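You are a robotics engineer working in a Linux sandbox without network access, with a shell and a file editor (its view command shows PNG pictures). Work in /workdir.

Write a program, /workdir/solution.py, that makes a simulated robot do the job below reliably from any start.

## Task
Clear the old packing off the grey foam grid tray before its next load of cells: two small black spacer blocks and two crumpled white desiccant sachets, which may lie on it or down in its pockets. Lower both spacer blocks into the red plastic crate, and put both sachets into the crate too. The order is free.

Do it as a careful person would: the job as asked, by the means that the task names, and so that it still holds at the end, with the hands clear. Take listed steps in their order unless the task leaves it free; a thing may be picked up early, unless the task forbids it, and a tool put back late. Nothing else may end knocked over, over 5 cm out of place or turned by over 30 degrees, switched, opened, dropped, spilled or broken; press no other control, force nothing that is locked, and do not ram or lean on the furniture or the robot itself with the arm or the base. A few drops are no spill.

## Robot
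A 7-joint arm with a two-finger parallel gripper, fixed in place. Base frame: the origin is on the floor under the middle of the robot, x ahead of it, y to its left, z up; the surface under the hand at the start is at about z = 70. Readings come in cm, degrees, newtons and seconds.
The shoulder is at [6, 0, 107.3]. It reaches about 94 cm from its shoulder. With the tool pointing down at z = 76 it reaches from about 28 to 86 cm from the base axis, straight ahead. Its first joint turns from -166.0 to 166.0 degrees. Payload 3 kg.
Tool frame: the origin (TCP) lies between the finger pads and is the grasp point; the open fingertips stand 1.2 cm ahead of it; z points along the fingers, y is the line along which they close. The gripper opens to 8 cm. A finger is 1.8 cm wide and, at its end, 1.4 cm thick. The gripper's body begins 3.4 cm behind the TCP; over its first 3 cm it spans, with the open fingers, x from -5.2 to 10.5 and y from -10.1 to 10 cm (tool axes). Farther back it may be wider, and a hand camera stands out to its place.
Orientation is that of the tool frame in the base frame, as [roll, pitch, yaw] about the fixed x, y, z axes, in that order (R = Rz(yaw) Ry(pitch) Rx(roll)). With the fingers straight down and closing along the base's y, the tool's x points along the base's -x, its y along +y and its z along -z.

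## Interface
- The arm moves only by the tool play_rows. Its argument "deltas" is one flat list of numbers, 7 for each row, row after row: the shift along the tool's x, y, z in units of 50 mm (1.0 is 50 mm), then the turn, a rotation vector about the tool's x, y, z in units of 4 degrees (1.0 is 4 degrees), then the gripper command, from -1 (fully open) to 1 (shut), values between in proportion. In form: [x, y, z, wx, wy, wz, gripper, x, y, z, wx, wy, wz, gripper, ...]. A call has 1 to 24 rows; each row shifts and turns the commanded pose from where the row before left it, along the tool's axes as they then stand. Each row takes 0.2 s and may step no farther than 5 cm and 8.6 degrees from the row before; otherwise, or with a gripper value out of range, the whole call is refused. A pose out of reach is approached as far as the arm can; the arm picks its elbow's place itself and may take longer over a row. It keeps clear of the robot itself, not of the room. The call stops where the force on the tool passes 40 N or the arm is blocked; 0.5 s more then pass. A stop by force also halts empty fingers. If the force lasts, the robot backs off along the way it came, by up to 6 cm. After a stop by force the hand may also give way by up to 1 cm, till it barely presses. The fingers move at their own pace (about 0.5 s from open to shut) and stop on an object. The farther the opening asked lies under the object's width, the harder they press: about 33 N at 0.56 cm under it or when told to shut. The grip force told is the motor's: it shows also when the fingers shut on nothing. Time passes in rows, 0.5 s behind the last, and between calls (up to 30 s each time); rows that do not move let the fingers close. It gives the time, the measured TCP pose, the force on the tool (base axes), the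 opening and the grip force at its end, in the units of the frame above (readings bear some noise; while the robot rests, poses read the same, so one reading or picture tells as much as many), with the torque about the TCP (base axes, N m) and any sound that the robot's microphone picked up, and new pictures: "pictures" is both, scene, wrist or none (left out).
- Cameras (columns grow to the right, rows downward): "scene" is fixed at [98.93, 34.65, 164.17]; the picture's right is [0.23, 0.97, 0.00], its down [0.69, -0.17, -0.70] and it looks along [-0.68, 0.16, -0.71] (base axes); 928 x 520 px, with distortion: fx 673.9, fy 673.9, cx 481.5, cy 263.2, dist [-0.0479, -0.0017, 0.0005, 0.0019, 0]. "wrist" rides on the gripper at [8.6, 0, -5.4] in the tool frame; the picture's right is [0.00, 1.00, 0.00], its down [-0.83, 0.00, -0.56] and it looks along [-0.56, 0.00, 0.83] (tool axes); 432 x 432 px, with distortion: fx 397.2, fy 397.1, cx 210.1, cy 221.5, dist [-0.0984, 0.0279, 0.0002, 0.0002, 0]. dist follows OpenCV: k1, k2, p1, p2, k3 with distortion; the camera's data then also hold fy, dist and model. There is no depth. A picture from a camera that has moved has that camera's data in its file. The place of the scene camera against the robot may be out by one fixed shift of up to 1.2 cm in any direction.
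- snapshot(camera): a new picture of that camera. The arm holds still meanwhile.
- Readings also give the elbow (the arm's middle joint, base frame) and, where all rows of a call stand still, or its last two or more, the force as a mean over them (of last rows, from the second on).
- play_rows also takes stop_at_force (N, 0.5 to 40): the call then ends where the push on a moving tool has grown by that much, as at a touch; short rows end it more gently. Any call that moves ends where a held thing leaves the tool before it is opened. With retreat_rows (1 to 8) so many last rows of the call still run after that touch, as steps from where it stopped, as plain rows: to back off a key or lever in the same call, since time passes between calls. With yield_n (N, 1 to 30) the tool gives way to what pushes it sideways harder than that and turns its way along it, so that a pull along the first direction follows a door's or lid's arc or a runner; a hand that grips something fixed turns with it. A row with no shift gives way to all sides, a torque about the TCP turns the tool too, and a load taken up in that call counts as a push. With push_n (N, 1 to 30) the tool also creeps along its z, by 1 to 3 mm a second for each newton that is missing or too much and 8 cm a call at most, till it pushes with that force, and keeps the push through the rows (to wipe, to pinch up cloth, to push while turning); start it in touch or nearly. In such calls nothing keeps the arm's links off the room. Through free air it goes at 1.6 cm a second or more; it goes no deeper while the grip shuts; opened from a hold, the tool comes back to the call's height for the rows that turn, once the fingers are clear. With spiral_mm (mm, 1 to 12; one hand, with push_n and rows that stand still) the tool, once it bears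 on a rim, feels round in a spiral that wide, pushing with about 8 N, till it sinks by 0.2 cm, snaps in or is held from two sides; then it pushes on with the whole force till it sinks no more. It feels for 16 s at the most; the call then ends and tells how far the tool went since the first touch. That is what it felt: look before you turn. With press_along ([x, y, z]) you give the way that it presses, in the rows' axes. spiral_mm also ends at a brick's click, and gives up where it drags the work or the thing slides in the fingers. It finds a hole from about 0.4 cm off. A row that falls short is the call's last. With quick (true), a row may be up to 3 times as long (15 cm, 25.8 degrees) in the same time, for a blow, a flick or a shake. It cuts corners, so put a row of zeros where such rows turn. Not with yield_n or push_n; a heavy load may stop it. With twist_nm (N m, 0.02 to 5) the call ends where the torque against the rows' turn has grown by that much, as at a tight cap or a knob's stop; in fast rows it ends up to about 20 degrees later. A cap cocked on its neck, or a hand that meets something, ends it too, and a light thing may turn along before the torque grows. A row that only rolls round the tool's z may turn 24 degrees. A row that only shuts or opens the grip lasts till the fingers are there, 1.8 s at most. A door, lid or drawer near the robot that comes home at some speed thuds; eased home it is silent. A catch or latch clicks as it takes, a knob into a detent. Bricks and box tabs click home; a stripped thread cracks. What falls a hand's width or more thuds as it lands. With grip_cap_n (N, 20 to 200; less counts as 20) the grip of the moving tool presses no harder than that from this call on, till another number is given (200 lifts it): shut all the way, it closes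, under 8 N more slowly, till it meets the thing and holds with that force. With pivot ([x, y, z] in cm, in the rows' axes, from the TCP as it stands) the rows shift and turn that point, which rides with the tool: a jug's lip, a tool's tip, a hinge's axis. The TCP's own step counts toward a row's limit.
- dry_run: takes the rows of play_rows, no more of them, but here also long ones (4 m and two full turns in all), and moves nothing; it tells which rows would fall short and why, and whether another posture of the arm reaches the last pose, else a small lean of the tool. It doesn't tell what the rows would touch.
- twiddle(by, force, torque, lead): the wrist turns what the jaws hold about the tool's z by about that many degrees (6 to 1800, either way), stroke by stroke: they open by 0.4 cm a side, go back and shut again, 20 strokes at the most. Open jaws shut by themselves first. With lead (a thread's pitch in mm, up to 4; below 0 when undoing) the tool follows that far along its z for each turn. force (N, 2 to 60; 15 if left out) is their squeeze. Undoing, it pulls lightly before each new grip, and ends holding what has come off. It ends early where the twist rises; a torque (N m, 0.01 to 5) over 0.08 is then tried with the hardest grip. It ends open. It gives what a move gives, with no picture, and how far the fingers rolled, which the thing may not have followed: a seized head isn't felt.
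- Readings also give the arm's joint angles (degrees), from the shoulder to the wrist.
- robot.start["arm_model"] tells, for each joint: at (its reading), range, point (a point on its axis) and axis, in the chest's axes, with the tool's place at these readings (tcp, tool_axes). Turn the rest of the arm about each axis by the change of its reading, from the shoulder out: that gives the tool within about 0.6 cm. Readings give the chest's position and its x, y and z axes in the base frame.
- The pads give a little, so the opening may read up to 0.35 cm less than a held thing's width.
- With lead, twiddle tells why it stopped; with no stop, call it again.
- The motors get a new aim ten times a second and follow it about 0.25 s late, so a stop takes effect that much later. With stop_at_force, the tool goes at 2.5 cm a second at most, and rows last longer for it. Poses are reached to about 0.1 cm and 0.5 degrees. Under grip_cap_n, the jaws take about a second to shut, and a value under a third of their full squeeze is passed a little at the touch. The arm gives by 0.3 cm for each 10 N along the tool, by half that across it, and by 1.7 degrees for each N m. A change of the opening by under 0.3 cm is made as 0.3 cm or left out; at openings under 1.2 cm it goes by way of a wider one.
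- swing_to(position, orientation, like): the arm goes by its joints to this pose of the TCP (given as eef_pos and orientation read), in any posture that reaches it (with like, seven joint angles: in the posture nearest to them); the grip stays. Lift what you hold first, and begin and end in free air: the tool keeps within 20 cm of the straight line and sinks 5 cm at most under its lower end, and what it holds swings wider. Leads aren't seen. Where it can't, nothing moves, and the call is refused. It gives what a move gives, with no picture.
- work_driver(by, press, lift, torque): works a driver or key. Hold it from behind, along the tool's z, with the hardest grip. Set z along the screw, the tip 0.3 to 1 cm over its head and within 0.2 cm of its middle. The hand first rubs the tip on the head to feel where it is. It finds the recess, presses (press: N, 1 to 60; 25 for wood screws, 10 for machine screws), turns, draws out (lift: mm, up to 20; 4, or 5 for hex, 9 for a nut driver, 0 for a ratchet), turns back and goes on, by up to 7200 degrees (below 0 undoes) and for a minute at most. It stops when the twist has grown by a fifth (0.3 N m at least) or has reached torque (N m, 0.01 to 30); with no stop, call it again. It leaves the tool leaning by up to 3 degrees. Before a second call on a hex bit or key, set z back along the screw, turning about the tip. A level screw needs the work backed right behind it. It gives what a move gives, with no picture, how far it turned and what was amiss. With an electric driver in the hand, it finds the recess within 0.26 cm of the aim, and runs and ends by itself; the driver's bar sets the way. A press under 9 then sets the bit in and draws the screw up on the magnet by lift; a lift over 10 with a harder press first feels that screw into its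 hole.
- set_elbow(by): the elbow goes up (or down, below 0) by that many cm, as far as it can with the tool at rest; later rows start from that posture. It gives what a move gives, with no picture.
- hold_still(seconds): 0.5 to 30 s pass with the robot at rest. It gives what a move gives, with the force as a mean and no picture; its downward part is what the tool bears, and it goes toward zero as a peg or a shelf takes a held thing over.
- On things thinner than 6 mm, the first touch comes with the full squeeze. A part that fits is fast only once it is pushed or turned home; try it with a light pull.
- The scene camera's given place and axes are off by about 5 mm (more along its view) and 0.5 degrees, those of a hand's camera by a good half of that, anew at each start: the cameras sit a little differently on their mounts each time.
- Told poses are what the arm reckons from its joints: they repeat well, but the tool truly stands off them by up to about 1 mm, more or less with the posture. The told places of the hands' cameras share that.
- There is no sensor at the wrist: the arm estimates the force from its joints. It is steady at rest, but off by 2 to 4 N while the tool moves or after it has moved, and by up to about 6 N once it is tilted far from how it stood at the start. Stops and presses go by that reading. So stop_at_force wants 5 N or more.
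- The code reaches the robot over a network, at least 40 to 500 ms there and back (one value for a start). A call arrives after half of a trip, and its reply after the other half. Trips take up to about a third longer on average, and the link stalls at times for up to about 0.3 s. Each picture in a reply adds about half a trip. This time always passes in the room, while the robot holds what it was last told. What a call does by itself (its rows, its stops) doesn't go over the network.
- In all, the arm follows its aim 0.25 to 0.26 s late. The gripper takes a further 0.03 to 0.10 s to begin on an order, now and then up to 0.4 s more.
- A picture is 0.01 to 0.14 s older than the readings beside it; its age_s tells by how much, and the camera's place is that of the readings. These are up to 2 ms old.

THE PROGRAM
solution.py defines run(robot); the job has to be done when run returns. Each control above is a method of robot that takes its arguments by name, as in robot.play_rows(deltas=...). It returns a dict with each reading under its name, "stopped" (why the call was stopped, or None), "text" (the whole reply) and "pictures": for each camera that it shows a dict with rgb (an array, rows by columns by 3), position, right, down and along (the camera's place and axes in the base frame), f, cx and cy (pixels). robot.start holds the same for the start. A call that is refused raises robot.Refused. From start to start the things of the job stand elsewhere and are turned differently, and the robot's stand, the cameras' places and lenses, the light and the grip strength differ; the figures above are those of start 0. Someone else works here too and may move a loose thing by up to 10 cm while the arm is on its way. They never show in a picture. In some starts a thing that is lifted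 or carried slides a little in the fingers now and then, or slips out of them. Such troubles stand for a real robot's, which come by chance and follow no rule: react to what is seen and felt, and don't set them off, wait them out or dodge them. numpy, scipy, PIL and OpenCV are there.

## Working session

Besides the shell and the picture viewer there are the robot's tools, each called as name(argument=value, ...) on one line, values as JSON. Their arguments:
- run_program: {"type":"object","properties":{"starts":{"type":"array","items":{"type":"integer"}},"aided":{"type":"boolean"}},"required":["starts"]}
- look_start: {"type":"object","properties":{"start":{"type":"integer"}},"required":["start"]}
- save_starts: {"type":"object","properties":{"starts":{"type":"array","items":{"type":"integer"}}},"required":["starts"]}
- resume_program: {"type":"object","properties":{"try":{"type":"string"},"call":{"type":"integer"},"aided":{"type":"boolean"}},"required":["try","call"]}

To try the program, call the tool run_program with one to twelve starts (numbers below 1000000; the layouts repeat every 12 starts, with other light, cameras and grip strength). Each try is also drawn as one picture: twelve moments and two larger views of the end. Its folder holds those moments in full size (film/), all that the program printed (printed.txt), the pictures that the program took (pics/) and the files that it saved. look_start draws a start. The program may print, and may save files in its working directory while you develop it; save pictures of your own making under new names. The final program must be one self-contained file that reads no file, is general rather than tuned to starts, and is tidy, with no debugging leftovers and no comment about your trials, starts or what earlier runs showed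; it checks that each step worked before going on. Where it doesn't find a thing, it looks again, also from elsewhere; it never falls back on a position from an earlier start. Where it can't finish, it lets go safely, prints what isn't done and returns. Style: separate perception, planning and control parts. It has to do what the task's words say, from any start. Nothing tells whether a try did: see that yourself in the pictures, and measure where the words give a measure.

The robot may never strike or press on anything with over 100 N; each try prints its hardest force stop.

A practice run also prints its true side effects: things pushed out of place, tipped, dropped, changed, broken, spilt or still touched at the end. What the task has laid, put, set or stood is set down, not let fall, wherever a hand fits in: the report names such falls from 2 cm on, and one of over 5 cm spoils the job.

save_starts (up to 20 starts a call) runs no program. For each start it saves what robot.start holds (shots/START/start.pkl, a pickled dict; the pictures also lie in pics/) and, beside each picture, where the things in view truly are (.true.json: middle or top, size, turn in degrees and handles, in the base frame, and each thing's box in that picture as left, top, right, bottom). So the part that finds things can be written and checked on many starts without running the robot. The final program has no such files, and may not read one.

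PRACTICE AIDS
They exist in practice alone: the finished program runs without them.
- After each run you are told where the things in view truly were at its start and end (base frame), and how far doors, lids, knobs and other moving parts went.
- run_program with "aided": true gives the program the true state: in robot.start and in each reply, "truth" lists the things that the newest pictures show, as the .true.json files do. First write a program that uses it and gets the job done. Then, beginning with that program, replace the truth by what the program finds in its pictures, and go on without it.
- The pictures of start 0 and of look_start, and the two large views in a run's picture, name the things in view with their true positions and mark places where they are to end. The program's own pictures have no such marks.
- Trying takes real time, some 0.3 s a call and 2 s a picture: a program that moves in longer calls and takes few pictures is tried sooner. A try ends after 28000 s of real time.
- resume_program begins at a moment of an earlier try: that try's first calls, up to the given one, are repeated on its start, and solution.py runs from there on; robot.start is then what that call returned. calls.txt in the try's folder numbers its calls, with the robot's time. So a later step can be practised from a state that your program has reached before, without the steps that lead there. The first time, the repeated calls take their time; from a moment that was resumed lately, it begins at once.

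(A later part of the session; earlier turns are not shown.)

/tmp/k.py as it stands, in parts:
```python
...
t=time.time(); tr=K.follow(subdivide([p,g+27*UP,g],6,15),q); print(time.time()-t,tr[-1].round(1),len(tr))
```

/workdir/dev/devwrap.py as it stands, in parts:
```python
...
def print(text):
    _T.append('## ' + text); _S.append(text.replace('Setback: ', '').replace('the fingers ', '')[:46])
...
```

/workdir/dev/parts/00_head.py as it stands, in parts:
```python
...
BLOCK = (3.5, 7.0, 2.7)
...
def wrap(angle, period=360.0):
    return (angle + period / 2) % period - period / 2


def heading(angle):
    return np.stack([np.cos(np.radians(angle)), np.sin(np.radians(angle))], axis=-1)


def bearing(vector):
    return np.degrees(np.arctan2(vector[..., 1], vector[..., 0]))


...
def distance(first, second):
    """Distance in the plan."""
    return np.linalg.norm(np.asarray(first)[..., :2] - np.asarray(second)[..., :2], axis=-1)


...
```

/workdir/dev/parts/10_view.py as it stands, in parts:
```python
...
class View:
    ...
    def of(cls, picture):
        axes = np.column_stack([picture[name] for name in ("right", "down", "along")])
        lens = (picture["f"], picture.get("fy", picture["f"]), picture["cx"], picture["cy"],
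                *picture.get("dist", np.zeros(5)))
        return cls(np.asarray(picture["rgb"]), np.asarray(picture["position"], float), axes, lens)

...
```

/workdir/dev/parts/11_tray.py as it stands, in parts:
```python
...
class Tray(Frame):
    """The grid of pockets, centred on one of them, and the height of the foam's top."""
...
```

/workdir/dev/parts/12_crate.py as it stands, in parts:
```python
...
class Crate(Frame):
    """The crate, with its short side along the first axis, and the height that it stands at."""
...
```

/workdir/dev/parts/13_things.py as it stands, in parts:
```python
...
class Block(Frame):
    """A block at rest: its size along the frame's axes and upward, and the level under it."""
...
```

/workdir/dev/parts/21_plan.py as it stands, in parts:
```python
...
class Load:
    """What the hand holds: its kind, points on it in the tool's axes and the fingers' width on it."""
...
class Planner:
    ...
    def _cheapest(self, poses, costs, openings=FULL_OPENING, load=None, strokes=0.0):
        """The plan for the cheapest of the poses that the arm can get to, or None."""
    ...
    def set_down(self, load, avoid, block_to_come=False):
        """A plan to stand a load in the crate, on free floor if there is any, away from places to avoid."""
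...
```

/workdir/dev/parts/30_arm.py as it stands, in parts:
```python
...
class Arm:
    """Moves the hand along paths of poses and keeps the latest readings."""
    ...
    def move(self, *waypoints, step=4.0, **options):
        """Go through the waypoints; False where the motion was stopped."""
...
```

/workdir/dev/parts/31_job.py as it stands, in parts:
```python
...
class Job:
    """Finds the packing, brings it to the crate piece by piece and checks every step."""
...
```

View /workdir/runs/044_start84/film.png

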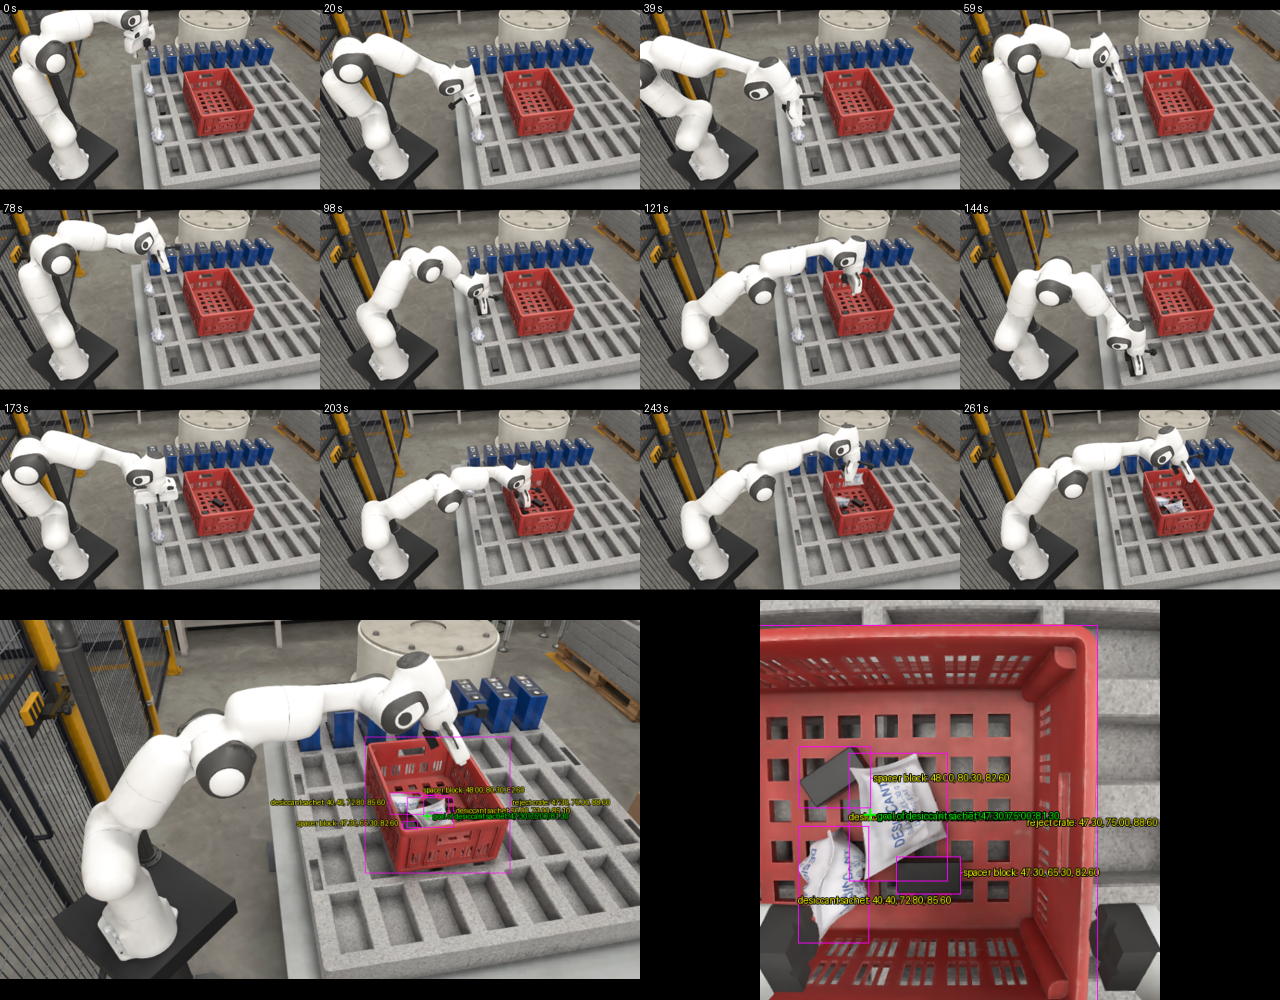

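```bash
cd /workdir; cp solution.py dev/bak/sol_044_final.py; cp -r dev/parts dev/bak/parts_044; cat > solution.py <<'E'
def run(robot):
    print(robot.start["text"][:900])
    print([ (t.get('name'), t.get('middle')) for t in robot.start.get("truth", [])])
E
grep -l "slipped" runs/*/trace.txt 2>/dev/null | wc -l; grep -h -B4 "slipped out" runs/0[2-4]*/trace.txt | grep "left the tool" | cut -c1-150 | head -70
```

```text
59
   74 t124.9 n7  [48.5, 31.22, 101.47] [-134.    0.] w2.04 F[2.1, -0.5, -1.3] stopped in row 7: the held thing left the tool; the commanded pose is 
   50 t92.2 n7  [40.58, -31.64, 98.82] [ 0. -0.] w0.0 F[0.9, 0.2, -1.9] stopped in row 7: the held thing left the tool; the commanded pose is 
   93 t186.0 n7  [40.51, 10.03, 91.86] [-180.   -1.] w0.0 F[1.4, 1.2, -2.3] stopped in row 5: the held thing left the tool; the commanded pose is 
   75 t135.8 n7  [26.88, 44.2, 90.12] [44.  0.] w0.0 F[0.7, 1.5, -2.1] stopped in row 4: the held thing left the tool; the commanded pose is 
   50 t90.8 n7  [50.05, 5.34, 96.28] [45. -0.] w0.0 F[-1.9, -1.9, 0.5] stopped in row 6: the held thing left the tool; the commanded pose is 
   75 t131.9 n7  [37.19, 44.23, 98.09] [-135.   -0.] w0.0 F[-0.4, 1.2, -0.6] stopped in row 7: the held thing left the tool; the commanded pose is 
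   94 t163.8 n7  [36.47, 43.75, 90.16] [-135.   -0.] w0.0 F[-1.7, 0.3, -0.3] stopped in row 4: the held thing left the tool; the commanded pose is 
   74 t145.6 n7  [29.38, 35.93, 100.51] [-135.   -0.] w0.0 F[-0.1, 0.1, -0.2] stopped in row 7: the held thing left the tool; the commanded pose is 
   74 t131.0 n7  [51.73, 20.58, 101.1] [-135.   -0.] w0.0 F[1.0, -0.4, -1.2] stopped in row 7: the held thing left the tool; the commanded pose is 
   73 t156.7 n7  [40.61, 10.01, 88.45] [-180.   -0.] w0.0 F[0.5, 1.0, 0.4] stopped in row 4: the held thing left the tool; the commanded pose is 
   51 t92.9 n7  [51.92, 7.14, 100.76] [45.  0.] w0.0 F[-2.0, -1.8, 0.0] stopped in row 7: the held thing left the tool; the commanded pose is 
   72 t129.7 n7  [52.44, 6.1, 88.48] [46. -0.] w0.0 F[-0.8, -1.6, 1.0] stopped in row 4: the held thing left the tool; the commanded pose is 
   109 t199.0 n7  [22.62, 36.6, 92.92] [-135.    0.] w0.0 F[-1.5, -1.0, 0.5] stopped in row 5: the held thing left the tool; the commanded pose is 
   118 t228.7 n7  [55.37, 26.12, 91.9] [42. -0.] w0.0 F[0.8, -1.6, 1.0] stopped in row 5: the held thing left the tool; the commanded pose is 
   76 t161.2 n7  [27.0, 34.19, 90.21] [-135.   -0.] w0.0 F[-1.9, 0.0, 0.9] stopped in row 4: the held thing left the tool; the commanded pose is 
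   51 t84.8 n7  [27.15, 45.42, 94.61] [-135.   -0.] w0.0 F[1.1, 0.2, -1.0] stopped in row 6: the held thing left the tool; the commanded pose is 
   76 t136.7 n7  [19.19, 59.65, 101.11] [46. -0.] w0.0 F[-0.4, -0.4, -0.1] stopped in row 7: the held thing left the tool; the commanded pose is 
   97 t175.0 n7  [19.86, 58.95, 89.3] [-135.   -0.] w0.0 F[-0.5, 0.9, -1.5] stopped in row 4: the held thing left the tool; the commanded pose is 
   118 t210.6 n7  [19.68, 58.97, 88.32] [-134.    0.] w1.97 F[0.2, -1.1, -0.3] stopped in row 4: the held thing left the tool; the commanded pose is 
   76 t145.1 n7  [56.59, 15.83, 94.63] [45.  0.] w0.0 F[0.3, -0.7, 1.0] stopped in row 5: the held thing left the tool; the commanded pose is 
   73 t113.3 n7  [48.39, 31.29, 89.87] [-135.    0.] w0.0 F[0.2, 1.8, 1.4] stopped in row 4: the held thing left the tool; the commanded pose is 
   51 t79.0 n7  [21.62, 57.07, 92.8] [-135.    0.] w0.0 F[-0.2, -2.2, 1.1] stopped in row 5: the held thing left the tool; the commanded pose is 
   76 t128.3 n7  [65.33, 14.82, 89.24] [45. -0.] w0.0 F[-0.1, -0.4, -0.7] stopped in row 4: the held thing left the tool; the commanded pose is 
   170 t332.3 n7  [22.53, 36.47, 89.07] [-135.   -1.] w0.0 F[-2.0, -0.5, 0.2] stopped in row 4: the held thing left the tool; the commanded pose is 
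   77 t129.6 n7  [19.72, 61.72, 102.46] [46. -0.] w0.0 F[-0.4, 1.1, 0.1] stopped in row 7: the held thing left the tool; the commanded pose is 
   51 t89.5 n7  [58.9, 6.53, 90.92] [45. -0.] w0.0 F[-1.7, 0.1, -1.0] stopped in row 4: the held thing left the tool; the commanded pose is 
   72 t128.0 n7  [59.13, 6.86, 102.48] [41.  0.] w0.0 F[-0.7, -1.0, -0.4] stopped in row 7: the held thing left the tool; the commanded pose is 
   76 t120.1 n7  [18.6, 61.1, 101.63] [44. -0.] w0.0 F[0.5, -0.7, -1.4] stopped in row 7: the held thing left the tool; the commanded pose is 
   122 t204.1 n7  [48.39, 31.49, 88.7] [-134.    0.] w0.0 F[0.0, 1.2, 1.3] stopped in row 4: the held thing left the tool; the commanded pose is 
```

resume_program(try="044_start84", call=98, aided=true)

```text
start 84: the program ran to its end; ended at 154 s after 0 calls; force stops 0; side effects: spacer was dropped, not set down; spacer block was let fall 16 cm into its place; picture: runs/045_start84/film.png
truly, at the start (base frame, cm): spacer block middle [19.0, 60.7, 75.7], turned 45.0 degrees; reject crate top [47.4, 74.9, 81.3], turned 135.0 degrees; spacer block middle [48.5, 31.2, 75.7], turned 45.0 degrees; desiccant sachet middle [32.7, 37.9, 82.2], turned 45.0 degrees; desiccant sachet middle [4.4, 65.9, 82.9], turned 45.0 degrees
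truly, at the end (base frame, cm): spacer block middle [47.4, 65.2, 82.6], turned 45.0 degrees; reject crate top [47.4, 74.9, 81.3], turned 135.0 degrees; spacer block middle [48.1, 80.2, 82.6], turned 78.0 degrees; desiccant sachet middle [32.7, 37.9, 82.2], turned 45.0 degrees; desiccant sachet middle [4.4, 65.9, 82.9], turned 45.0 degrees; reject crate middle [47.4, 74.9, 88.6], turned 135.0 degrees; foam grid tray middle [49.9, 91.6, 75.0], turned 45.0 degrees
t: 153.9
eef_pos: [40.11, 71.98, 101.39]
orientation: [179.8, -2.8, 44.7]
contact_force: [0.2, 0.9, -0.4]
moment: [-0.14, 0.12, -0.06]
grip_width: 0.0
gripper_force: 20.3
joint angles: [61.4, 56.5, 8.7, 40.5, -8.6, 80.9, -157.5]
elbow: [19.71, 27.7, 117.9]
joints allow a turn about the tool's z of: [280.0, -50.0]
chest position: [0.01, 0.01, 107.28]
chest axes: [[1.0, 0.0, 0.0], [0.0, 1.0, 0.0], [0.0, 0.0, 1.0]]
heard: thud
stopped in row 17: the held thing left the tool; the commanded pose is now the measured one
[('spacer block', None), ('reject crate', None), ('spacer block', None), ('desiccant sachet', None), ('desiccant sachet', None), ('reject crate', None), ('foam grid tray', None)]
```

```bash
cd /workdir; grep "left the tool" runs/0[1-4]*/trace.txt | grep -v " n7 " | cut -c1-190; echo; grep -c "left the tool" runs/0[2-4]*/trace.txt | awk -F: '{s+=$2; n++} END {print s, n}'; cat runs/044_start84/pics/106_wrist.json | head -30
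```

```text
runs/015_start0/trace.txt:   38 t77.1 n11  [47.64, 65.39, 95.01] [-135.    0.] w0.0 F[0.6, -0.6, -1.0] stopped in row 5: the held thing left the tool; the commanded pose is 
runs/021_start2/trace.txt:   98 t180.0 n11  [62.92, 49.63, 91.7] [-45.  -0.] w0.0 F[-0.6, 0.6, -2.2] stopped in row 7: the held thing left the tool; the commanded pose is 
runs/023_start35/trace.txt:   52 t109.1 n18  [77.59, -7.12, 101.47] [-0.  0.] w0.0 F[0.1, 0.8, 1.0] stopped in row 18: the held thing left the tool; the commanded pose is
runs/023_start41/trace.txt:   58 t119.1 n22  [55.35, 46.91, 101.39] [45.  0.] w0.0 F[-1.3, 0.5, 0.3] stopped in row 13: the held thing left the tool; the commanded pose is
runs/023_start41/trace.txt:   78 t158.4 n12  [34.47, 18.83, 81.95] [-51.   0.] w7.28 F[-2.6, 0.1, 2.3] stopped in row 1: the held thing left the tool; the commanded pose is 
runs/024_start11/trace.txt:   111 t205.0 n11  [63.83, 6.55, 92.1] [-180.   -0.] w0.0 F[0.2, -1.8, -0.9] stopped in row 7: the held thing left the tool; the commanded pose is 
runs/024_start7/trace.txt:   146 t260.4 n12  [52.52, 28.16, 81.5] [136.  -0.] w0.0 F[-0.8, 0.1, 2.6] stopped in row 10: the held thing left the tool; the commanded pose is
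runs/025_start48/trace.txt:   52 t86.5 n13  [47.56, 65.31, 101.27] [-136.   -0.] w0.0 F[-0.8, 2.4, 0.8] stopped in row 13: the held thing left the tool; the commanded pose is
runs/025_start48/trace.txt:   130 t223.5 n15  [41.87, 74.69, 104.42] [-163.  -18.] w0.0 F[1.7, 0.2, 2.9] stopped in row 10: the held thing left the tool; the commanded pose is
runs/028_start56/trace.txt:   100 t207.6 n12  [8.24, 41.47, 82.96] [126.   0.] w5.56 F[0.6, -0.7, -1.0] stopped in row 3: the held thing left the tool; the commanded pose is 
runs/028_start57/trace.txt:   125 t273.3 n12  [9.57, 60.85, 82.77] [126.   1.] w6.32 F[0.9, 0.4, 2.1] stopped in row 2: the held thing left the tool; the commanded pose is 
runs/028_start58/trace.txt:   127 t251.4 n24  [42.55, 50.99, 103.71] [110.  -0.] w0.0 F[-2.7, -0.6, -0.3] stopped in row 11: the held thing left the tool; the commanded pose is
runs/028_start60/trace.txt:   168 t302.8 n11  [41.3, 73.69, 89.01] [-135.   -9.] w1.54 F[-1.5, 0.8, 0.4] stopped in row 9: the held thing left the tool; the commanded pose is 
runs/028_start62/trace.txt:   77 t139.5 n24  [63.23, 49.23, 101.61] [-32.   0.] w1.96 F[0.2, -0.8, -1.1] stopped in row 24: the held thing left the tool; the commanded pose is
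runs/031_start76/trace.txt:   77 t142.1 n13  [51.53, 53.65, 102.56] [-132.    0.] w0.0 F[0.1, -1.0, 0.8] stopped in row 12: the held thing left the tool; the commanded pose is
runs/031_start77/trace.txt:   54 t95.1 n11  [39.6, 55.92, 85.37] [-135.   -0.] w0.0 F[0.5, -0.8, 2.9] stopped in row 11: the held thing left the tool; the commanded pose is
runs/031_start78/trace.txt:   100 t207.3 n12  [6.21, 39.84, 82.82] [129.   0.] w6.38 F[1.7, -0.2, 3.2] stopped in row 2: the held thing left the tool; the commanded pose is 
runs/031_start79/trace.txt:   101 t166.0 n12  [22.36, 48.73, 82.83] [126.  -0.] w6.5 F[0.0, -1.2, 2.0] stopped in row 2: the held thing left the tool; the commanded pose is 
runs/032_start48/trace.txt:   52 t81.0 n12  [47.48, 65.11, 101.16] [-135.    0.] w0.0 F[-0.1, -0.8, 0.6] stopped in row 12: the held thing left the tool; the commanded pose is
runs/032_start48/trace.txt:   95 t146.4 n12  [50.05, 40.28, 102.53] [-132.   -0.] w0.0 F[-0.6, -0.6, 1.8] stopped in row 3: the held thing left the tool; the commanded pose is 
runs/038_start1/trace.txt:   89 t159.8 n12  [35.52, 37.18, 102.5] [-142.    0.] w0.0 F[-1.9, 0.4, 1.6] stopped in row 4: the held thing left the tool; the commanded pose is 
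runs/038_start11/trace.txt:   83 t153.1 n22  [75.8, 2.05, 102.66] [5. 0.] w0.0 F[0.5, -1.4, -1.7] stopped in row 19: the held thing left the tool; the commanded pose is
runs/040_start24/trace.txt:   138 t296.1 n12  [47.95, 67.35, 102.78] [-174.   -5.] w0.0 F[0.8, -1.9, -1.7] stopped in row 6: the held thing left the tool; the commanded pose is 
runs/040_start3/trace.txt:   102 t175.5 n17 {'stop_at_force': 16} [49.85, 61.2, 93.74] [-135.   -0.] w0.0 F[1.3, 0.9, -0.1] stopped in row 9: the held thing left the tool; the commanded pose
runs/040_start5/trace.txt:   258 t485.2 n12  [6.04, 47.22, 82.75] [127.   0.] w6.51 F[0.8, 1.8, 1.6] stopped in row 2: the held thing left the tool; the commanded pose is 
runs/040_start7/trace.txt:   172 t326.7 n21  [35.55, 57.38, 108.01] [117.   0.] w0.0 F[-0.5, 0.9, 1.0] stopped in row 5: the held thing left the tool; the commanded pose is 
runs/040_start7/trace.txt:   236 t435.4 n8  [42.15, 52.88, 93.23] [46. 16.] w2.55 F[-2.1, 2.7, 0.1] stopped in row 4: the held thing left the tool; the commanded pose is 
runs/042_start1212/trace.txt:   137 t258.1 n12  [4.55, 65.99, 82.87] [130.   0.] w6.23 F[0.3, -1.1, 3.4] stopped in row 2: the held thing left the tool; the commanded pose is 
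runs/042_start1260/trace.txt:   59 t89.0 n17 {'stop_at_force': 16} [47.6, 65.28, 90.9] [-135.   -0.] w0.0 F[-1.1, -0.1, -0.1] stopped in row 12: the held thing left the tool; the commanded p
runs/043_start1212/trace.txt:   57 t92.6 n12  [46.7, 65.33, 102.64] [-139.   -0.] w0.0 F[0.7, -1.0, 1.7] stopped in row 11: the held thing left the tool; the commanded pose is
runs/043_start1212/trace.txt:   127 t232.9 n12  [4.69, 66.18, 83.01] [127.   0.] w5.59 F[-0.9, -1.8, 3.4] stopped in row 3: the held thing left the tool; the commanded pose is 

63 121
{"position": [51.82, 37.31, 100.09], "right": [0.703, -0.7112, 0.005], "down": [-0.6875, -0.6777, 0.261], "along": [-0.1822, -0.187, -0.9653], "f": 397.2, "cx": 210.1, "cy": 221.5, "fy": 397.1, "dist": [-0.0984, 0.0279, 0.0002, 0.0002, 0], "model": "radial", "age_s": 0.04}
```

```bash
cd /workdir; cat > solution.py <<'E'
def run(robot):
    print(robot.start["text"][:420])
    r = robot.snapshot(camera="wrist")
    for t in r.get("truth", []): print(t)
    r = robot.snapshot(camera="scene")
    for t in r.get("truth", []):
        if 'spacer' in str(t): print(t)
E
```

```text
(no output)
```

resume_program(try="044_start84", call=97, aided=true)

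```text
start 84: the program ran to its end; ended at 150 s after 2 calls; force stops 0; side effects: spacer is still touched; picture: runs/046_start84/film.png
truly, at the start (base frame, cm): spacer block middle [19.0, 60.7, 75.7], turned 45.0 degrees; reject crate top [47.4, 74.9, 81.3], turned 135.0 degrees; spacer block middle [48.5, 31.2, 75.7], turned 45.0 degrees; desiccant sachet middle [32.7, 37.9, 82.2], turned 45.0 degrees; desiccant sachet middle [4.4, 65.9, 82.9], turned 45.0 degrees
truly, at the end (base frame, cm): spacer block middle [47.4, 65.2, 82.6], turned 45.0 degrees; reject crate top [47.4, 74.9, 81.3], turned 135.0 degrees; spacer block middle [48.5, 31.2, 101.5], turned 45.0 degrees; desiccant sachet middle [32.7, 37.9, 82.2], turned 45.0 degrees
t: 149.7
eef_pos: [48.41, 31.16, 102.69]
orientation: [-179.8, 0.1, 45.1]
contact_force: [-0.7, 0.5, -0.9]
moment: [-0.04, 0.02, 0.0]
grip_width: 6.96
gripper_force: 25.9
joint angles: [33.4, -0.8, 2.9, 126.3, 0.2, 54.6, -189.0]
elbow: [12.31, 4.6, 139.0]
joints allow a turn about the tool's z of: [300.0, -20.0]
chest position: [0.02, 0.01, 107.28]
chest axes: [[1.0, 0.0, -0.0001], [0.0, 1.0, -0.0001], [0.0001, 0.000
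{'name': 'spacer block', 'centre': [47.4, 65.2, 82.6], 'size': [3.5, 7.0, 2.7], 'yaw': 45.0, 'tilt': 0, 'foot_top_z': [81.3, 84.0]}
{'name': 'reject crate', 'top': [47.4, 74.9, 81.3], 'size': [36.2, 26.2], 'yaw': 135.0}
{'name': 'spacer block', 'centre': [48.5, 31.2, 101.5], 'size': [3.5, 7.0, 2.7], 'yaw': 45.0, 'tilt': 0, 'foot_top_z': [100.2, 102.9]}
{'name': 'desiccant sachet', 'centre': [32.7, 37.9, 82.2], 'size': [7.5, 11.4, 8.6], 'yaw': 45.0, 'tilt': 0, 'foot_top_z': [77.9, 86.5]}
{'name': 'desiccant sachet', 'centre': [4.4, 65.9, 82.9], 'size': [7.1, 11.4, 10.0], 'yaw': 45.0, 'tilt': 0, 'foot_top_z': [77.9, 87.9]}
{'name': 'spacer block', 'centre': [47.4, 65.2, 82.6], 'size': [3.5, 7.0, 2.7], 'yaw': 45.0, 'tilt': 0, 'foot_top_z': [81.3, 84.0]}
{'name': 'spacer block', 'centre': [48.5, 31.2, 101.5], 'size': [3.5, 7.0, 2.7], 'yaw': 45.0, 'tilt': 0, 'foot_top_z': [100.2, 102.9]}
```

```bash
cd /workdir; cat > dev/x84.py <<'E'


def run(robot):
    arm = Arm(robot); arm.opening = 0.0
    axis = np.array([6.0, 0.0]); pose = arm.pose.copy()
    goal = np.array([40.11, 71.98, 101.39, pose[3], 0, 0])
    n = 14
    first = bearing(pose[:2] - axis); swept = np.linspace(0, bearing(goal[:2] - axis) - first, n)
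    arc = np.linspace(pose, goal, n); arc[:, 2] = pose[2]
    arc[:, :2] = axis + np.linspace(distance(pose, axis), distance(goal, axis), n)[:, None] * heading(first + swept)
    arc[:9, 3] += swept[:9]; arc[9:, 3] = np.linspace(arc[8, 3], pose[3], 6)[1:]
    arc[-1, 2] = 101.39
    def show():
        r = robot.snapshot(camera="wrist")
        b = [t for t in r["truth"] if t['name'] == 'spacer block' and np.hypot(t['centre'][0]-47.4, t['centre'][1]-65.2) > 0.5 or t['name'] == 'spacer block' and t['centre'][2] > 84]
        print(r['t'], np.round(arm.pose, 1), arm.width, [(t['centre'], t['tilt']) for t in b], (arm.stopped or '')[:40])
    for k in range(1, n, 2):
        arm.move(*arc[k:k + 2]); show()
        if arm.stopped: break
    for _ in range(3):
        robot.hold_still(seconds=1.0); show()
E
cat dev/bak/sol_044_final.py dev/x84.py > solution.py
```

```text
(no output)
```

resume_program(try="044_start84", call=97, aided=true)

```text
start 84: the program crashed; ended at 151 s after 2 calls; force stops 0; side effects: spacer is still touched; picture: runs/047_start84/film.png
truly, at the start (base frame, cm): spacer block middle [19.0, 60.7, 75.7], turned 45.0 degrees; reject crate top [47.4, 74.9, 81.3], turned 135.0 degrees; spacer block middle [48.5, 31.2, 75.7], turned 45.0 degrees; desiccant sachet middle [32.7, 37.9, 82.2], turned 45.0 degrees; desiccant sachet middle [4.4, 65.9, 82.9], turned 45.0 degrees
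truly, at the end (base frame, cm): spacer block middle [47.4, 65.2, 82.6], turned 45.0 degrees; reject crate top [47.4, 74.9, 81.3], turned 135.0 degrees; spacer block middle [49.1, 37.1, 101.5], turned 49.0 degrees; desiccant sachet middle [32.7, 37.9, 82.2], turned 45.0 degrees; desiccant sachet middle [4.4, 65.9, 82.9], turned 45.0 degrees; reject crate middle [47.4, 74.9, 88.6], turned 135.0 degrees
Traceback (most recent call last):
  File "solution.py", line 1624, in run
    arm.move(*arc[k:k + 2]); show()
                             ~~~~^^
  File "solution.py", line 1622, in show
    print(r['t'], np.round(arm.pose, 1), arm.width, [(t['centre'], t['tilt']) for t in b], (arm.stopped or '')[:40])
          ~^^^^^
KeyError: 't'
```

```bash
cd /workdir; sed -i "s/print(r\['t'\], /print(/" dev/x84.py; cat dev/bak/sol_044_final.py dev/x84.py > solution.py
```

```text
(no output)
```

resume_program(try="044_start84", call=97, aided=true)

```text
start 84: the program ran to its end; ended at 162 s after 20 calls; force stops 0; side effects: spacer is still touched; picture: runs/048_start84/film.png
truly, at the start (base frame, cm): spacer block middle [19.0, 60.7, 75.7], turned 45.0 degrees; reject crate top [47.4, 74.9, 81.3], turned 135.0 degrees; spacer block middle [48.5, 31.2, 75.7], turned 45.0 degrees; desiccant sachet middle [32.7, 37.9, 82.2], turned 45.0 degrees; desiccant sachet middle [4.4, 65.9, 82.9], turned 45.0 degrees
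truly, at the end (base frame, cm): spacer block middle [47.4, 65.2, 82.6], turned 45.0 degrees; reject crate top [47.4, 74.9, 81.3], turned 135.0 degrees; spacer block middle [40.4, 71.3, 100.1], turned 46.0 degrees; desiccant sachet middle [32.7, 37.9, 82.2], turned 45.0 degrees; desiccant sachet middle [4.4, 65.9, 82.9], turned 45.0 degrees; reject crate middle [47.4, 74.9, 88.6], turned 135.0 degrees; foam grid tray middle [49.9, 91.6, 75.0], turned 45.0 degrees
[  49.1   37.1  102.7 -130.5    0.2   -0. ] 6.96 [([49.1, 37.1, 101.5], 0)] 
[ 4.910e+01  4.310e+01  1.027e+02 -1.266e+02  1.000e-01 -1.000e-01] 6.96 [([49.1, 43.2, 101.6], 0)] 
[ 4.830e+01  4.950e+01  1.026e+02 -1.217e+02 -1.000e-01  0.000e+00] 6.96 [([48.3, 49.5, 101.6], 0)] 
[ 4.690e+01  5.570e+01  1.027e+02 -1.174e+02  3.000e-01 -1.000e-01] 6.96 [([46.9, 55.8, 101.6], 0)] 
[ 4.480e+01  6.230e+01  1.027e+02 -1.241e+02 -1.000e-01 -0.000e+00] 6.96 [([44.8, 62.4, 101.6], 0)] 
[ 4.190e+01  6.880e+01  1.028e+02 -1.317e+02 -3.000e-01 -1.000e-01] 6.96 [([41.9, 68.9, 101.2], 0)] 
[  40.4   71.2  101.6 -134.3    0.2   -0.2] 6.96 [([40.4, 71.3, 100.1], 1)] 
[  40.4   71.2  101.6 -134.3    0.2   -0.2] 6.96 [([40.4, 71.3, 100.1], 1)] 
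[  40.4   71.2  101.6 -134.3    0.2   -0.2] 6.96 [([40.4, 71.3, 100.1], 1)] 
[  40.4   71.2  101.6 -134.3    0.2   -0.2] 6.96 [([40.4, 71.3, 100.1], 1)]
```

```bash
cd /workdir; cat > dev/x84.py <<'E'


def run(robot):
    np.set_printoptions(suppress=True)
    arm = Arm(robot); arm.opening = 0.0
    axis = np.array([6.0, 0.0]); pose = arm.pose.copy()
    goal = np.array([40.11, 71.98, 101.39, pose[3], 3.0, 0])
    n = 14
    first = bearing(pose[:2] - axis); swept = np.linspace(0, bearing(goal[:2] - axis) - first, n)
    arc = np.linspace(pose, goal, n); arc[:, 2] = pose[2]
    arc[:, :2] = axis + np.linspace(distance(pose, axis), distance(goal, axis), n)[:, None] * heading(first + swept)
    arc[:10, 3] += swept[:10]; arc[10:, 3] = np.linspace(arc[9, 3], pose[3], 5)[1:]
    arc[-1, 2] = 101.39
    def show():
        r = robot.snapshot(camera="wrist")
        b = [t for t in r["truth"] if t['name'] == 'spacer block' and np.hypot(t['centre'][0]-47.4, t['centre'][1]-65.2) > 0.5 or t['name'] == 'spacer block' and t['centre'][2] > 84]
        print(np.round(arm.pose, 1), arm.width, [(t['centre'], t['tilt']) for t in b], (arm.stopped or '')[:60])
    arm.move(*arc[1:], step=STEP); show()
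    robot.hold_still(seconds=1.0); show()
E
(cat dev/bak/sol_044_final.py dev/x84.py; echo "STEP = 4.0") > solution.py
```

```text
(no output)
```

resume_program(try="044_start84", call=97, aided=true)

```text
start 84: the program ran to its end; ended at 155 s after 4 calls; force stops 0; side effects: spacer is still touched; picture: runs/049_start84/film.png
truly, at the start (base frame, cm): spacer block middle [19.0, 60.7, 75.7], turned 45.0 degrees; reject crate top [47.4, 74.9, 81.3], turned 135.0 degrees; spacer block middle [48.5, 31.2, 75.7], turned 45.0 degrees; desiccant sachet middle [32.7, 37.9, 82.2], turned 45.0 degrees; desiccant sachet middle [4.4, 65.9, 82.9], turned 45.0 degrees
truly, at the end (base frame, cm): spacer block middle [47.4, 65.2, 82.6], turned 45.0 degrees; reject crate top [47.4, 74.9, 81.3], turned 135.0 degrees; spacer block middle [41.4, 69.5, 101.1], turned 49.0 degrees; desiccant sachet middle [32.7, 37.9, 82.2], turned 45.0 degrees; desiccant sachet middle [4.4, 65.9, 82.9], turned 45.0 degrees; reject crate middle [47.4, 74.9, 88.6], turned 135.0 degrees; foam grid tray middle [49.9, 91.6, 75.0], turned 45.0 degrees
[  41.4   69.5  102.2 -131.3    2.6   -0.1] 6.96 [([41.4, 69.5, 101.1], 3)] the arm fell short
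[  41.4   69.5  102.2 -131.3    2.6   -0.1] 6.96 [([41.4, 69.5, 101.1], 3)] the arm fell short
```

```bash
cd /workdir; ls shots | head -3; python - <<'E'
import pickle,glob
f=sorted(glob.glob('/workdir/shots/*/start.pkl'))[0]
s=pickle.load(open(f,'rb')); print(f, s.keys()); print(s['arm_model'])
E
cat > dev/x84.py <<'E'


def run(robot):
    np.set_printoptions(suppress=True)
    print(list(robot.start.keys()))
    job = Job(robot); arm = job.arm; arm.opening = 0.0; site = job.site
    arm.pose[3] = wrap(arm.pose[3]) + AZ
    site.tray = Tray(np.array([48.5, 31.2]), 45.0, 80.1)
    site.crate = Crate(np.array([47.4, 74.9]), 45.0, 80.1)
    site.things = [Block(np.array([47.4, 65.2]), 45.0, BLOCK, 81.3)]
    held = Block(np.array([48.5, 31.2]), 45.0, BLOCK, 100.2)
    job.load = Load.of(held, arm.pose, 6.96)
    plan = job.planner.set_down(job.load, [])
    print(np.round(plan.goal, 1)); print(np.round(np.array(plan.route), 1))
    def show():
        r = robot.snapshot(camera="wrist")
        b = [t for t in r["truth"] if t['name'] == 'spacer block' and np.hypot(t['centre'][0]-47.4, t['centre'][1]-65.2) > 0.5 or t['name'] == 'spacer block' and t['centre'][2] > 84]
        print(np.round(arm.pose, 1), arm.width, [(t['centre'], t['tilt']) for t in b], (arm.stopped or '')[:60])
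    arm.move(*plan.route[1:], step=STEP); show()
    robot.hold_still(seconds=4.0); show()
E
(cat dev/bak/sol_044_final.py dev/x84.py; echo "STEP = 4.0; AZ = 360") > solution.py
```

```text
0
1
10
/workdir/shots/0/start.pkl dict_keys(['stopped', 'text', 't', 'eef_pos', 'orientation', 'contact_force', 'moment', 'grip_width', 'gripper_force', 'joint angles', 'elbow', 'chest position', 'chest axes', 'pictures', 'arm_model'])
{'at': [33.15, -22.39, 2.71, 114.75, 0.89, 87.5, 35.75], 'range': [[-164.0, 164.0], [-99.0, 99.0], [-164.0, 164.0], [6.0, 174.0], [-164.0, 164.0], [-33.0, 179.0], [-209.0, 119.0]], 'point': [[6.0, 0.0, 0.0], [6.0, 0.0, 0.0], [-4.08, -6.58, 29.22], [2.09, -2.09, 32.36], [33.47, 20.58, 39.0], [33.47, 20.58, 39.0], [40.66, 25.69, 28.32]], 'axis': [[0.0, 0.0, 1.0], [-0.5468, 0.8372, 0.0], [-0.3189, -0.2083, 0.9246], [-0.5829, 0.8124, -0.018], [0.8122, 0.5819, -0.0417], [-0.5824, 0.8129, -0.0024], [0.0031, -0.0008, -1.0]], 'slides': [False, False, False, False, False, False, False], 'tcp': [40.69, 25.69, 18.32], 'tool_axes': [[-1.0, 0.0022, -0.0031], [0.0022, 1.0, -0.0008], [0.0031, -0.0008, -1.0]]}
```

resume_program(try="044_start84", call=97, aided=true)

```text
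start 84: the program crashed; ended at 150 s after 0 calls; force stops 0; side effects: spacer is still touched; picture: runs/050_start84/film.png
truly, at the start (base frame, cm): spacer block middle [19.0, 60.7, 75.7], turned 45.0 degrees; reject crate top [47.4, 74.9, 81.3], turned 135.0 degrees; spacer block middle [48.5, 31.2, 75.7], turned 45.0 degrees; desiccant sachet middle [32.7, 37.9, 82.2], turned 45.0 degrees; desiccant sachet middle [4.4, 65.9, 82.9], turned 45.0 degrees
truly, at the end (base frame, cm): spacer block middle [47.4, 65.2, 82.6], turned 45.0 degrees; reject crate top [47.4, 74.9, 81.3], turned 135.0 degrees; spacer block middle [48.5, 31.2, 101.5], turned 45.0 degrees; desiccant sachet middle [32.7, 37.9, 82.2], turned 45.0 degrees
['stopped', 'text', 't', 'eef_pos', 'orientation', 'contact_force', 'moment', 'grip_width', 'gripper_force', 'joint angles', 'elbow', "joints allow a turn about the tool's z of", 'chest position', 'chest axes', 'truth', 'pictures', 'arm_model']
Traceback (most recent call last):
  File "solution.py", line 1620, in run
    print(np.round(plan.goal, 1)); print(np.round(np.array(plan.route), 1))
                   ^^^^^^^^^
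AttributeError: 'NoneType' object has no attribute 'goal'
```

```bash
cd /workdir; sed -i 's/    print(list(robot.start.keys()))/    print(robot.start["arm_model"]["at"])/; s/    arm.pose\[3\] = wrap(arm.pose\[3\]) + AZ/    arm.pose[3] = wrap(arm.pose[3]) + AZ; job.kinematics.tool = np.array(robot.start["arm_model"]["tool_axes"]).T/' dev/x84.py; (cat dev/bak/sol_044_final.py dev/x84.py; echo "STEP = 4.0; AZ = 360") > solution.py
```

```text
(no output)
```

resume_program(try="044_start84", call=97, aided=true)

```text
start 84: the program ran to its end; ended at 159 s after 4 calls; force stops 0; side effects: spacer is still touched; picture: runs/051_start84/film.png
truly, at the start (base frame, cm): spacer block middle [19.0, 60.7, 75.7], turned 45.0 degrees; reject crate top [47.4, 74.9, 81.3], turned 135.0 degrees; spacer block middle [48.5, 31.2, 75.7], turned 45.0 degrees; desiccant sachet middle [32.7, 37.9, 82.2], turned 45.0 degrees; desiccant sachet middle [4.4, 65.9, 82.9], turned 45.0 degrees
truly, at the end (base frame, cm): spacer block middle [47.4, 65.2, 82.6], turned 45.0 degrees; reject crate top [47.4, 74.9, 81.3], turned 135.0 degrees; spacer block middle [39.9, 73.6, 100.0], turned 45.0 degrees; desiccant sachet middle [32.7, 37.9, 82.2], turned 45.0 degrees; desiccant sachet middle [4.4, 65.9, 82.9], turned 45.0 degrees; reject crate middle [47.4, 74.9, 88.6], turned 135.0 degrees; foam grid tray middle [49.9, 91.6, 75.0], turned 45.0 degrees
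[77.8, -4.83, 6.19, 105.95, 0.53, 78.85, 83.91]
[ 39.9  73.9  84.  225.   -6.    0. ]
[[ 48.4  31.2 102.8 225.1   0.1  -0.2]
 [ 48.9  34.2 102.8 227.3   0.1  -0.2]
 [ 49.2  37.2 102.8 229.6   0.1  -0.2]
 [ 49.3  40.4 102.8 231.8   0.1  -0.2]
 [ 49.3  43.6 102.8 234.    0.1  -0.2]
 [ 49.   46.9 102.8 236.3   0.1  -0.2]
 [ 48.6  50.2 102.8 238.5   0.1  -0.2]
 [ 48.   53.6 102.8 240.7   0.1  -0.2]
 [ 47.1  57.  102.8 243.    0.1  -0.2]
 [ 46.6  58.7 102.8 244.1   0.1  -0.2]
 [ 46.1  60.4 102.8 245.2   0.1  -0.2]
 [ 45.5  62.1 102.8 246.3   0.1  -0.2]
 [ 44.9  63.8 102.8 247.4   0.1  -0.2]
 [ 44.1  65.5 102.8 243.7  -0.9  -0.2]
 [ 43.4  67.2 102.8 240.   -1.9  -0.1]
 [ 42.6  68.8 102.8 236.2  -3.   -0.1]
 [ 41.8  70.5 102.8 232.5  -4.   -0.1]
 [ 40.8  72.2 102.8 228.7  -5.   -0. ]
 [ 39.6  73.1 102.8 225.   -6.    0. ]
 [ 39.7  73.3 101.6 225.   -6.    0. ]]
[ 39.7  73.4 101.5 225.2  -6.    0.3] 6.96 [([39.9, 73.6, 100.1], 6)] 
[ 39.7  73.4 101.5 225.2  -6.    0.3] 6.96 [([39.9, 73.6, 100.0], 6)]
```

```bash
cd /workdir; python - <<'E'
s=open('dev/x84.py').read()
s=s.replace("""    plan = job.planner.set_down(job.load, [])
""","""    goal = np.array([GX, GY, 84.0, 224.7, -3.0, 0.0])
    plan = job.planner._cheapest(goal[None], np.zeros(1), load=job.load)
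""").replace("print(np.round(np.array(plan.route), 1))","print(len(plan.route), np.round(np.array(plan.route[-6:]), 1))")
s=s.replace("""    robot.hold_still(seconds=4.0); show()""","""    print(robot.hold_still(seconds=1.0)["joint angles"]); show()""")
open('dev/x84.py','w').write(s)
E
(cat dev/bak/sol_044_final.py dev/x84.py; echo "STEP = 4.0; AZ = 360; GX, GY = 40.15, 72.05") > solution.py
```

```text
(no output)
```

resume_program(try="044_start84", call=97, aided=true)

```text
start 84: the program ran to its end; ended at 156 s after 4 calls; force stops 0; side effects: none; picture: runs/052_start84/film.png
truly, at the start (base frame, cm): spacer block middle [19.0, 60.7, 75.7], turned 45.0 degrees; reject crate top [47.4, 74.9, 81.3], turned 135.0 degrees; spacer block middle [48.5, 31.2, 75.7], turned 45.0 degrees; desiccant sachet middle [32.7, 37.9, 82.2], turned 45.0 degrees; desiccant sachet middle [4.4, 65.9, 82.9], turned 45.0 degrees
truly, at the end (base frame, cm): spacer block middle [47.4, 65.2, 82.6], turned 45.0 degrees; reject crate top [47.4, 74.9, 81.3], turned 135.0 degrees; spacer block middle [48.3, 31.0, 75.7], turned 45.0 degrees; desiccant sachet middle [32.7, 37.9, 82.2], turned 45.0 degrees; desiccant sachet middle [4.4, 65.9, 82.9], turned 45.0 degrees; reject crate middle [47.4, 74.9, 88.6], turned 135.0 degrees; foam grid tray middle [49.9, 91.6, 75.0], turned 45.0 degrees
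[77.8, -4.83, 6.19, 105.95, 0.53, 78.85, 83.91]
[ 40.2  72.   84.  224.7  -3.    0. ]
20 [[ 43.7  65.1 101.4 248.7  -0.1  -0.1]
 [ 42.9  66.8 101.4 242.7  -0.8  -0.1]
 [ 42.   68.6 101.4 236.7  -1.6  -0. ]
 [ 41.1  70.3 101.4 230.7  -2.3  -0. ]
 [ 40.1  72.  101.4 224.7  -3.    0. ]
 [ 40.2  72.  100.2 224.7  -3.    0. ]]
[ 40.2  72.  100.2 224.8  -3.    0.2] 0.0 [([48.3, 31.0, 75.7], 0)] 
[61.0, 55.8, 8.8, 43.6, -8.7, 78.3, -157.4]
[ 40.2  72.  100.2 224.8  -3.    0.2] 0.0 [([48.3, 31.0, 75.7], 0)]
```

```bash
cd /workdir; sed -i 's/    print(robot.start\["arm_model"\]\["at"\])/    print(robot.start["t"], robot.start["eef_pos"], robot.start["grip_width"], robot.start["stopped"])/' dev/x84.py; (cat dev/bak/sol_044_final.py dev/x84.py; echo "STEP = 4.0; AZ = 360; GX, GY = 40.15, 72.05") > solution.py
```

```text
(no output)
```

resume_program(try="044_start84", call=97, aided=true)

```text
start 84: the program ran to its end; ended at 156 s after 4 calls; force stops 0; side effects: spacer is still touched; picture: runs/053_start84/film.png
truly, at the start (base frame, cm): spacer block middle [19.0, 60.7, 75.7], turned 45.0 degrees; reject crate top [47.4, 74.9, 81.3], turned 135.0 degrees; spacer block middle [48.5, 31.2, 75.7], turned 45.0 degrees; desiccant sachet middle [32.7, 37.9, 82.2], turned 45.0 degrees; desiccant sachet middle [4.4, 65.9, 82.9], turned 45.0 degrees
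truly, at the end (base frame, cm): spacer block middle [47.4, 65.2, 82.6], turned 45.0 degrees; reject crate top [47.4, 74.9, 81.3], turned 135.0 degrees; spacer block middle [40.2, 72.1, 100.1], turned 44.0 degrees; desiccant sachet middle [32.7, 37.9, 82.2], turned 45.0 degrees; desiccant sachet middle [4.4, 65.9, 82.9], turned 45.0 degrees; reject crate middle [47.4, 74.9, 88.6], turned 135.0 degrees; foam grid tray middle [49.9, 91.6, 75.0], turned 45.0 degrees
149.7 [48.41, 31.16, 102.69] 6.96 None
[ 40.2  72.   84.  224.7  -3.    0. ]
21 [[ 43.7  65.1 102.7 248.7   0.1  -0.2]
 [ 42.9  66.8 102.7 242.7  -0.7  -0.2]
 [ 42.   68.6 102.7 236.7  -1.5  -0.1]
 [ 41.1  70.3 102.7 230.7  -2.2  -0.1]
 [ 40.   71.7 102.7 224.7  -3.    0. ]
 [ 40.1  72.  101.5 224.7  -3.    0. ]]
[ 40.2  72.  101.4 224.5  -2.9   0.1] 6.96 [([40.2, 72.1, 100.1], 3)] 
[61.4, 56.5, 8.6, 40.4, -8.4, 80.9, -157.4]
[ 40.2  72.  101.4 224.5  -2.9   0.1] 6.96 [([40.2, 72.1, 100.1], 3)]
```

```bash
cd /workdir; awk '{printf "%s:%s:%s  ", $1, $2, substr($4,1,4)} END {print ""}' runs/044_start83/calls.txt | fold -w 200 | tail -7; grep -h "force\b.*40\|passed 40\|over 40" runs/0[2-4]*/trace.txt | cut -c1-170 | head -20; grep -h "stopped" runs/0[2-4]*/trace.txt | sed 's/.*stopped in row [0-9]*: //' | cut -c1-22 | sort | uniq -c | sort -rn | head
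```

```text
lay  73:126.3:play  74:129.3:play  75:129.4:snap  76:133.5:play  77:134.7:play  78:135.9:play  79:137.6:play  80:138.6:play  81:140.0:swin  82:140.2:snap  83:141.2:play  84:141.3:snap  85:145.3:play  
86:148.3:swin  87:149.2:play  88:149.3:snap  89:150.3:play  90:150.4:snap  91:153.8:play  92:155.7:swin  93:157.9:play  94:158.1:snap  95:161.1:play  96:162.5:play  97:167.0:play  98:169.7:play  99:17
0.9:play  100:172.3:play  101:174.8:swin  102:175.6:play  103:175.7:snap  104:176.8:play  105:176.9:snap  106:179.7:play  107:181.4:swin  108:183.8:play  109:183.9:snap  110:187.2:play  111:188.8:play
  112:193.1:play  113:196.3:play  114:200.9:play  115:201.0:snap  116:207.4:play  117:210.7:play  118:212.9:play  119:214.8:play  120:215.8:play  121:217.3:swin  122:217.4:snap  123:218.6:play  124:21
8.7:snap  125:222.5:play  126:224.5:swin  127:225.3:play  128:225.4:snap  129:226.5:play  130:226.6:snap  131:229.2:play  132:230.4:swin  133:232.6:play  134:232.7:snap  135:236.6:play  136:238.0:play
  137:239.0:play  138:240.5:play  139:243.1:play  140:248.7:play  141:248.8:snap  142:255.2:play  143:257.7:play  144:259.9:play  145:261.5:play  146:262.6:play  147:264.9:swin  148:265.0:snap  149:26
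6.2:play  150:266.3:snap  
   148 t278.9 n17 {'stop_at_force': 6} [40.41, 75.97, 91.19] [-135.  -18.] w3.64 F[0.4, -1.7, -0.9] stopped in row 9: the force on the tool changed by as much as was aske
   96 t185.9 n13 {'stop_at_force': 12} [40.69, 10.81, 81.78] [-50.  -0.] w7.96 F[-0.5, 1.1, 3.4] 
   102 t202.3 n17 {'stop_at_force': 6} [64.97, 40.7, 85.57] [-45.   0.] w4.64 F[-0.4, 0.4, 0.9] stopped in row 13: the force on the tool changed by as much as was ask
   48 t87.9 n19 {'stop_at_force': 7} [40.61, -31.71, 76.67] [0. 0.] w7.99 F[1.0, 1.1, 0.3] 
   91 t182.2 n19 {'stop_at_force': 7} [40.52, 10.04, 76.67] [-180.   -0.] w7.96 F[1.8, 1.1, 0.3] 
   58 t102.8 n9 {'stop_at_force': 7} [31.1, 40.43, 79.14] [-45. -18.] w0.0 F[0.0, 1.5, -0.3] 
   59 t106.0 n19 {'stop_at_force': 5} [31.0, 40.4, 78.38] [-45. -18.] w0.0 F[1.0, 0.7, -0.5] stopped in row 13: the force on the tool changed by as much as was ask
   122 t216.8 n13 {'stop_at_force': 12} [40.48, 22.48, 82.26] [-40.  -0.] w7.97 F[0.3, 0.2, -1.7] 
   98 t192.7 n11 {'stop_at_force': 6} [58.12, 40.34, 83.26] [-135.   -0.] w6.97 F[-2.9, -1.3, 5.7] 
   54 t86.7 n19 {'stop_at_force': 7} [40.97, -31.73, 76.74] [-0. -0.] w8.0 F[0.4, 1.3, 0.1] 
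   78 t134.7 n18 {'stop_at_force': 7} [40.56, 9.88, 76.67] [180.   0.] w7.95 F[-0.5, 0.4, 1.2] stopped in row 18: the force on the tool passed its limit at 40 N (the
   83 t183.5 n11 {'stop_at_force': 6} [40.42, 74.05, 83.77] [-135.   -9.] w6.95 F[1.0, 0.3, -0.8] stopped in row 10: the force on the tool changed by as much as was ask
   133 t308.8 n18 {'stop_at_force': 6} [40.05, 75.31, 90.3] [-135.  -18.] w3.67 F[-0.4, -2.9, 1.7] stopped in row 17: the force on the tool changed by as much as was ask
   96 t182.1 n12 {'stop_at_force': 12} [40.72, 10.89, 81.99] [-42.   0.] w7.97 F[-0.2, -2.2, 0.8] stopped in row 12: the force on the tool changed by as much as was ask
   88 t157.1 n9 {'stop_at_force': 7} [30.68, 40.05, 78.98] [-45. -18.] w0.0 F[-1.5, -0.7, -0.9] 
   89 t159.9 n18 {'stop_at_force': 5} [30.84, 40.0, 78.33] [-46. -18.] w0.0 F[-1.5, -1.9, -0.1] stopped in row 11: the force on the tool changed by as much as was ask
   151 t274.1 n13 {'stop_at_force': 12} [40.77, 22.55, 82.03] [-50.  -0.] w7.99 F[-0.6, 0.2, 2.1] 
   89 t162.9 n11 {'stop_at_force': 6} [40.84, 70.09, 83.31] [-135.   -0.] w6.96 F[-3.9, -4.5, 13.0] 
   144 t303.2 n13 {'stop_at_force': 12} [5.55, 40.14, 83.36] [122.   0.] w7.97 F[0.3, 0.2, 0.5] 
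   80 t147.5 n11 {'stop_at_force': 6} [58.29, 40.2, 83.44] [-135.   -0.] w6.94 F[-2.4, -0.7, 6.7] stopped in row 11: the force on the tool changed by as much as was ask
    444 the force on the tool 
     63 the held thing left th
     10 ## Setback: a move was
     10 ! pick_up: a move was 
      3 ! drag: a move was sto
      1 the arm was blocked; t
      1 ## Setback: a carry wa
      1 ! set_down: a carry wa
```

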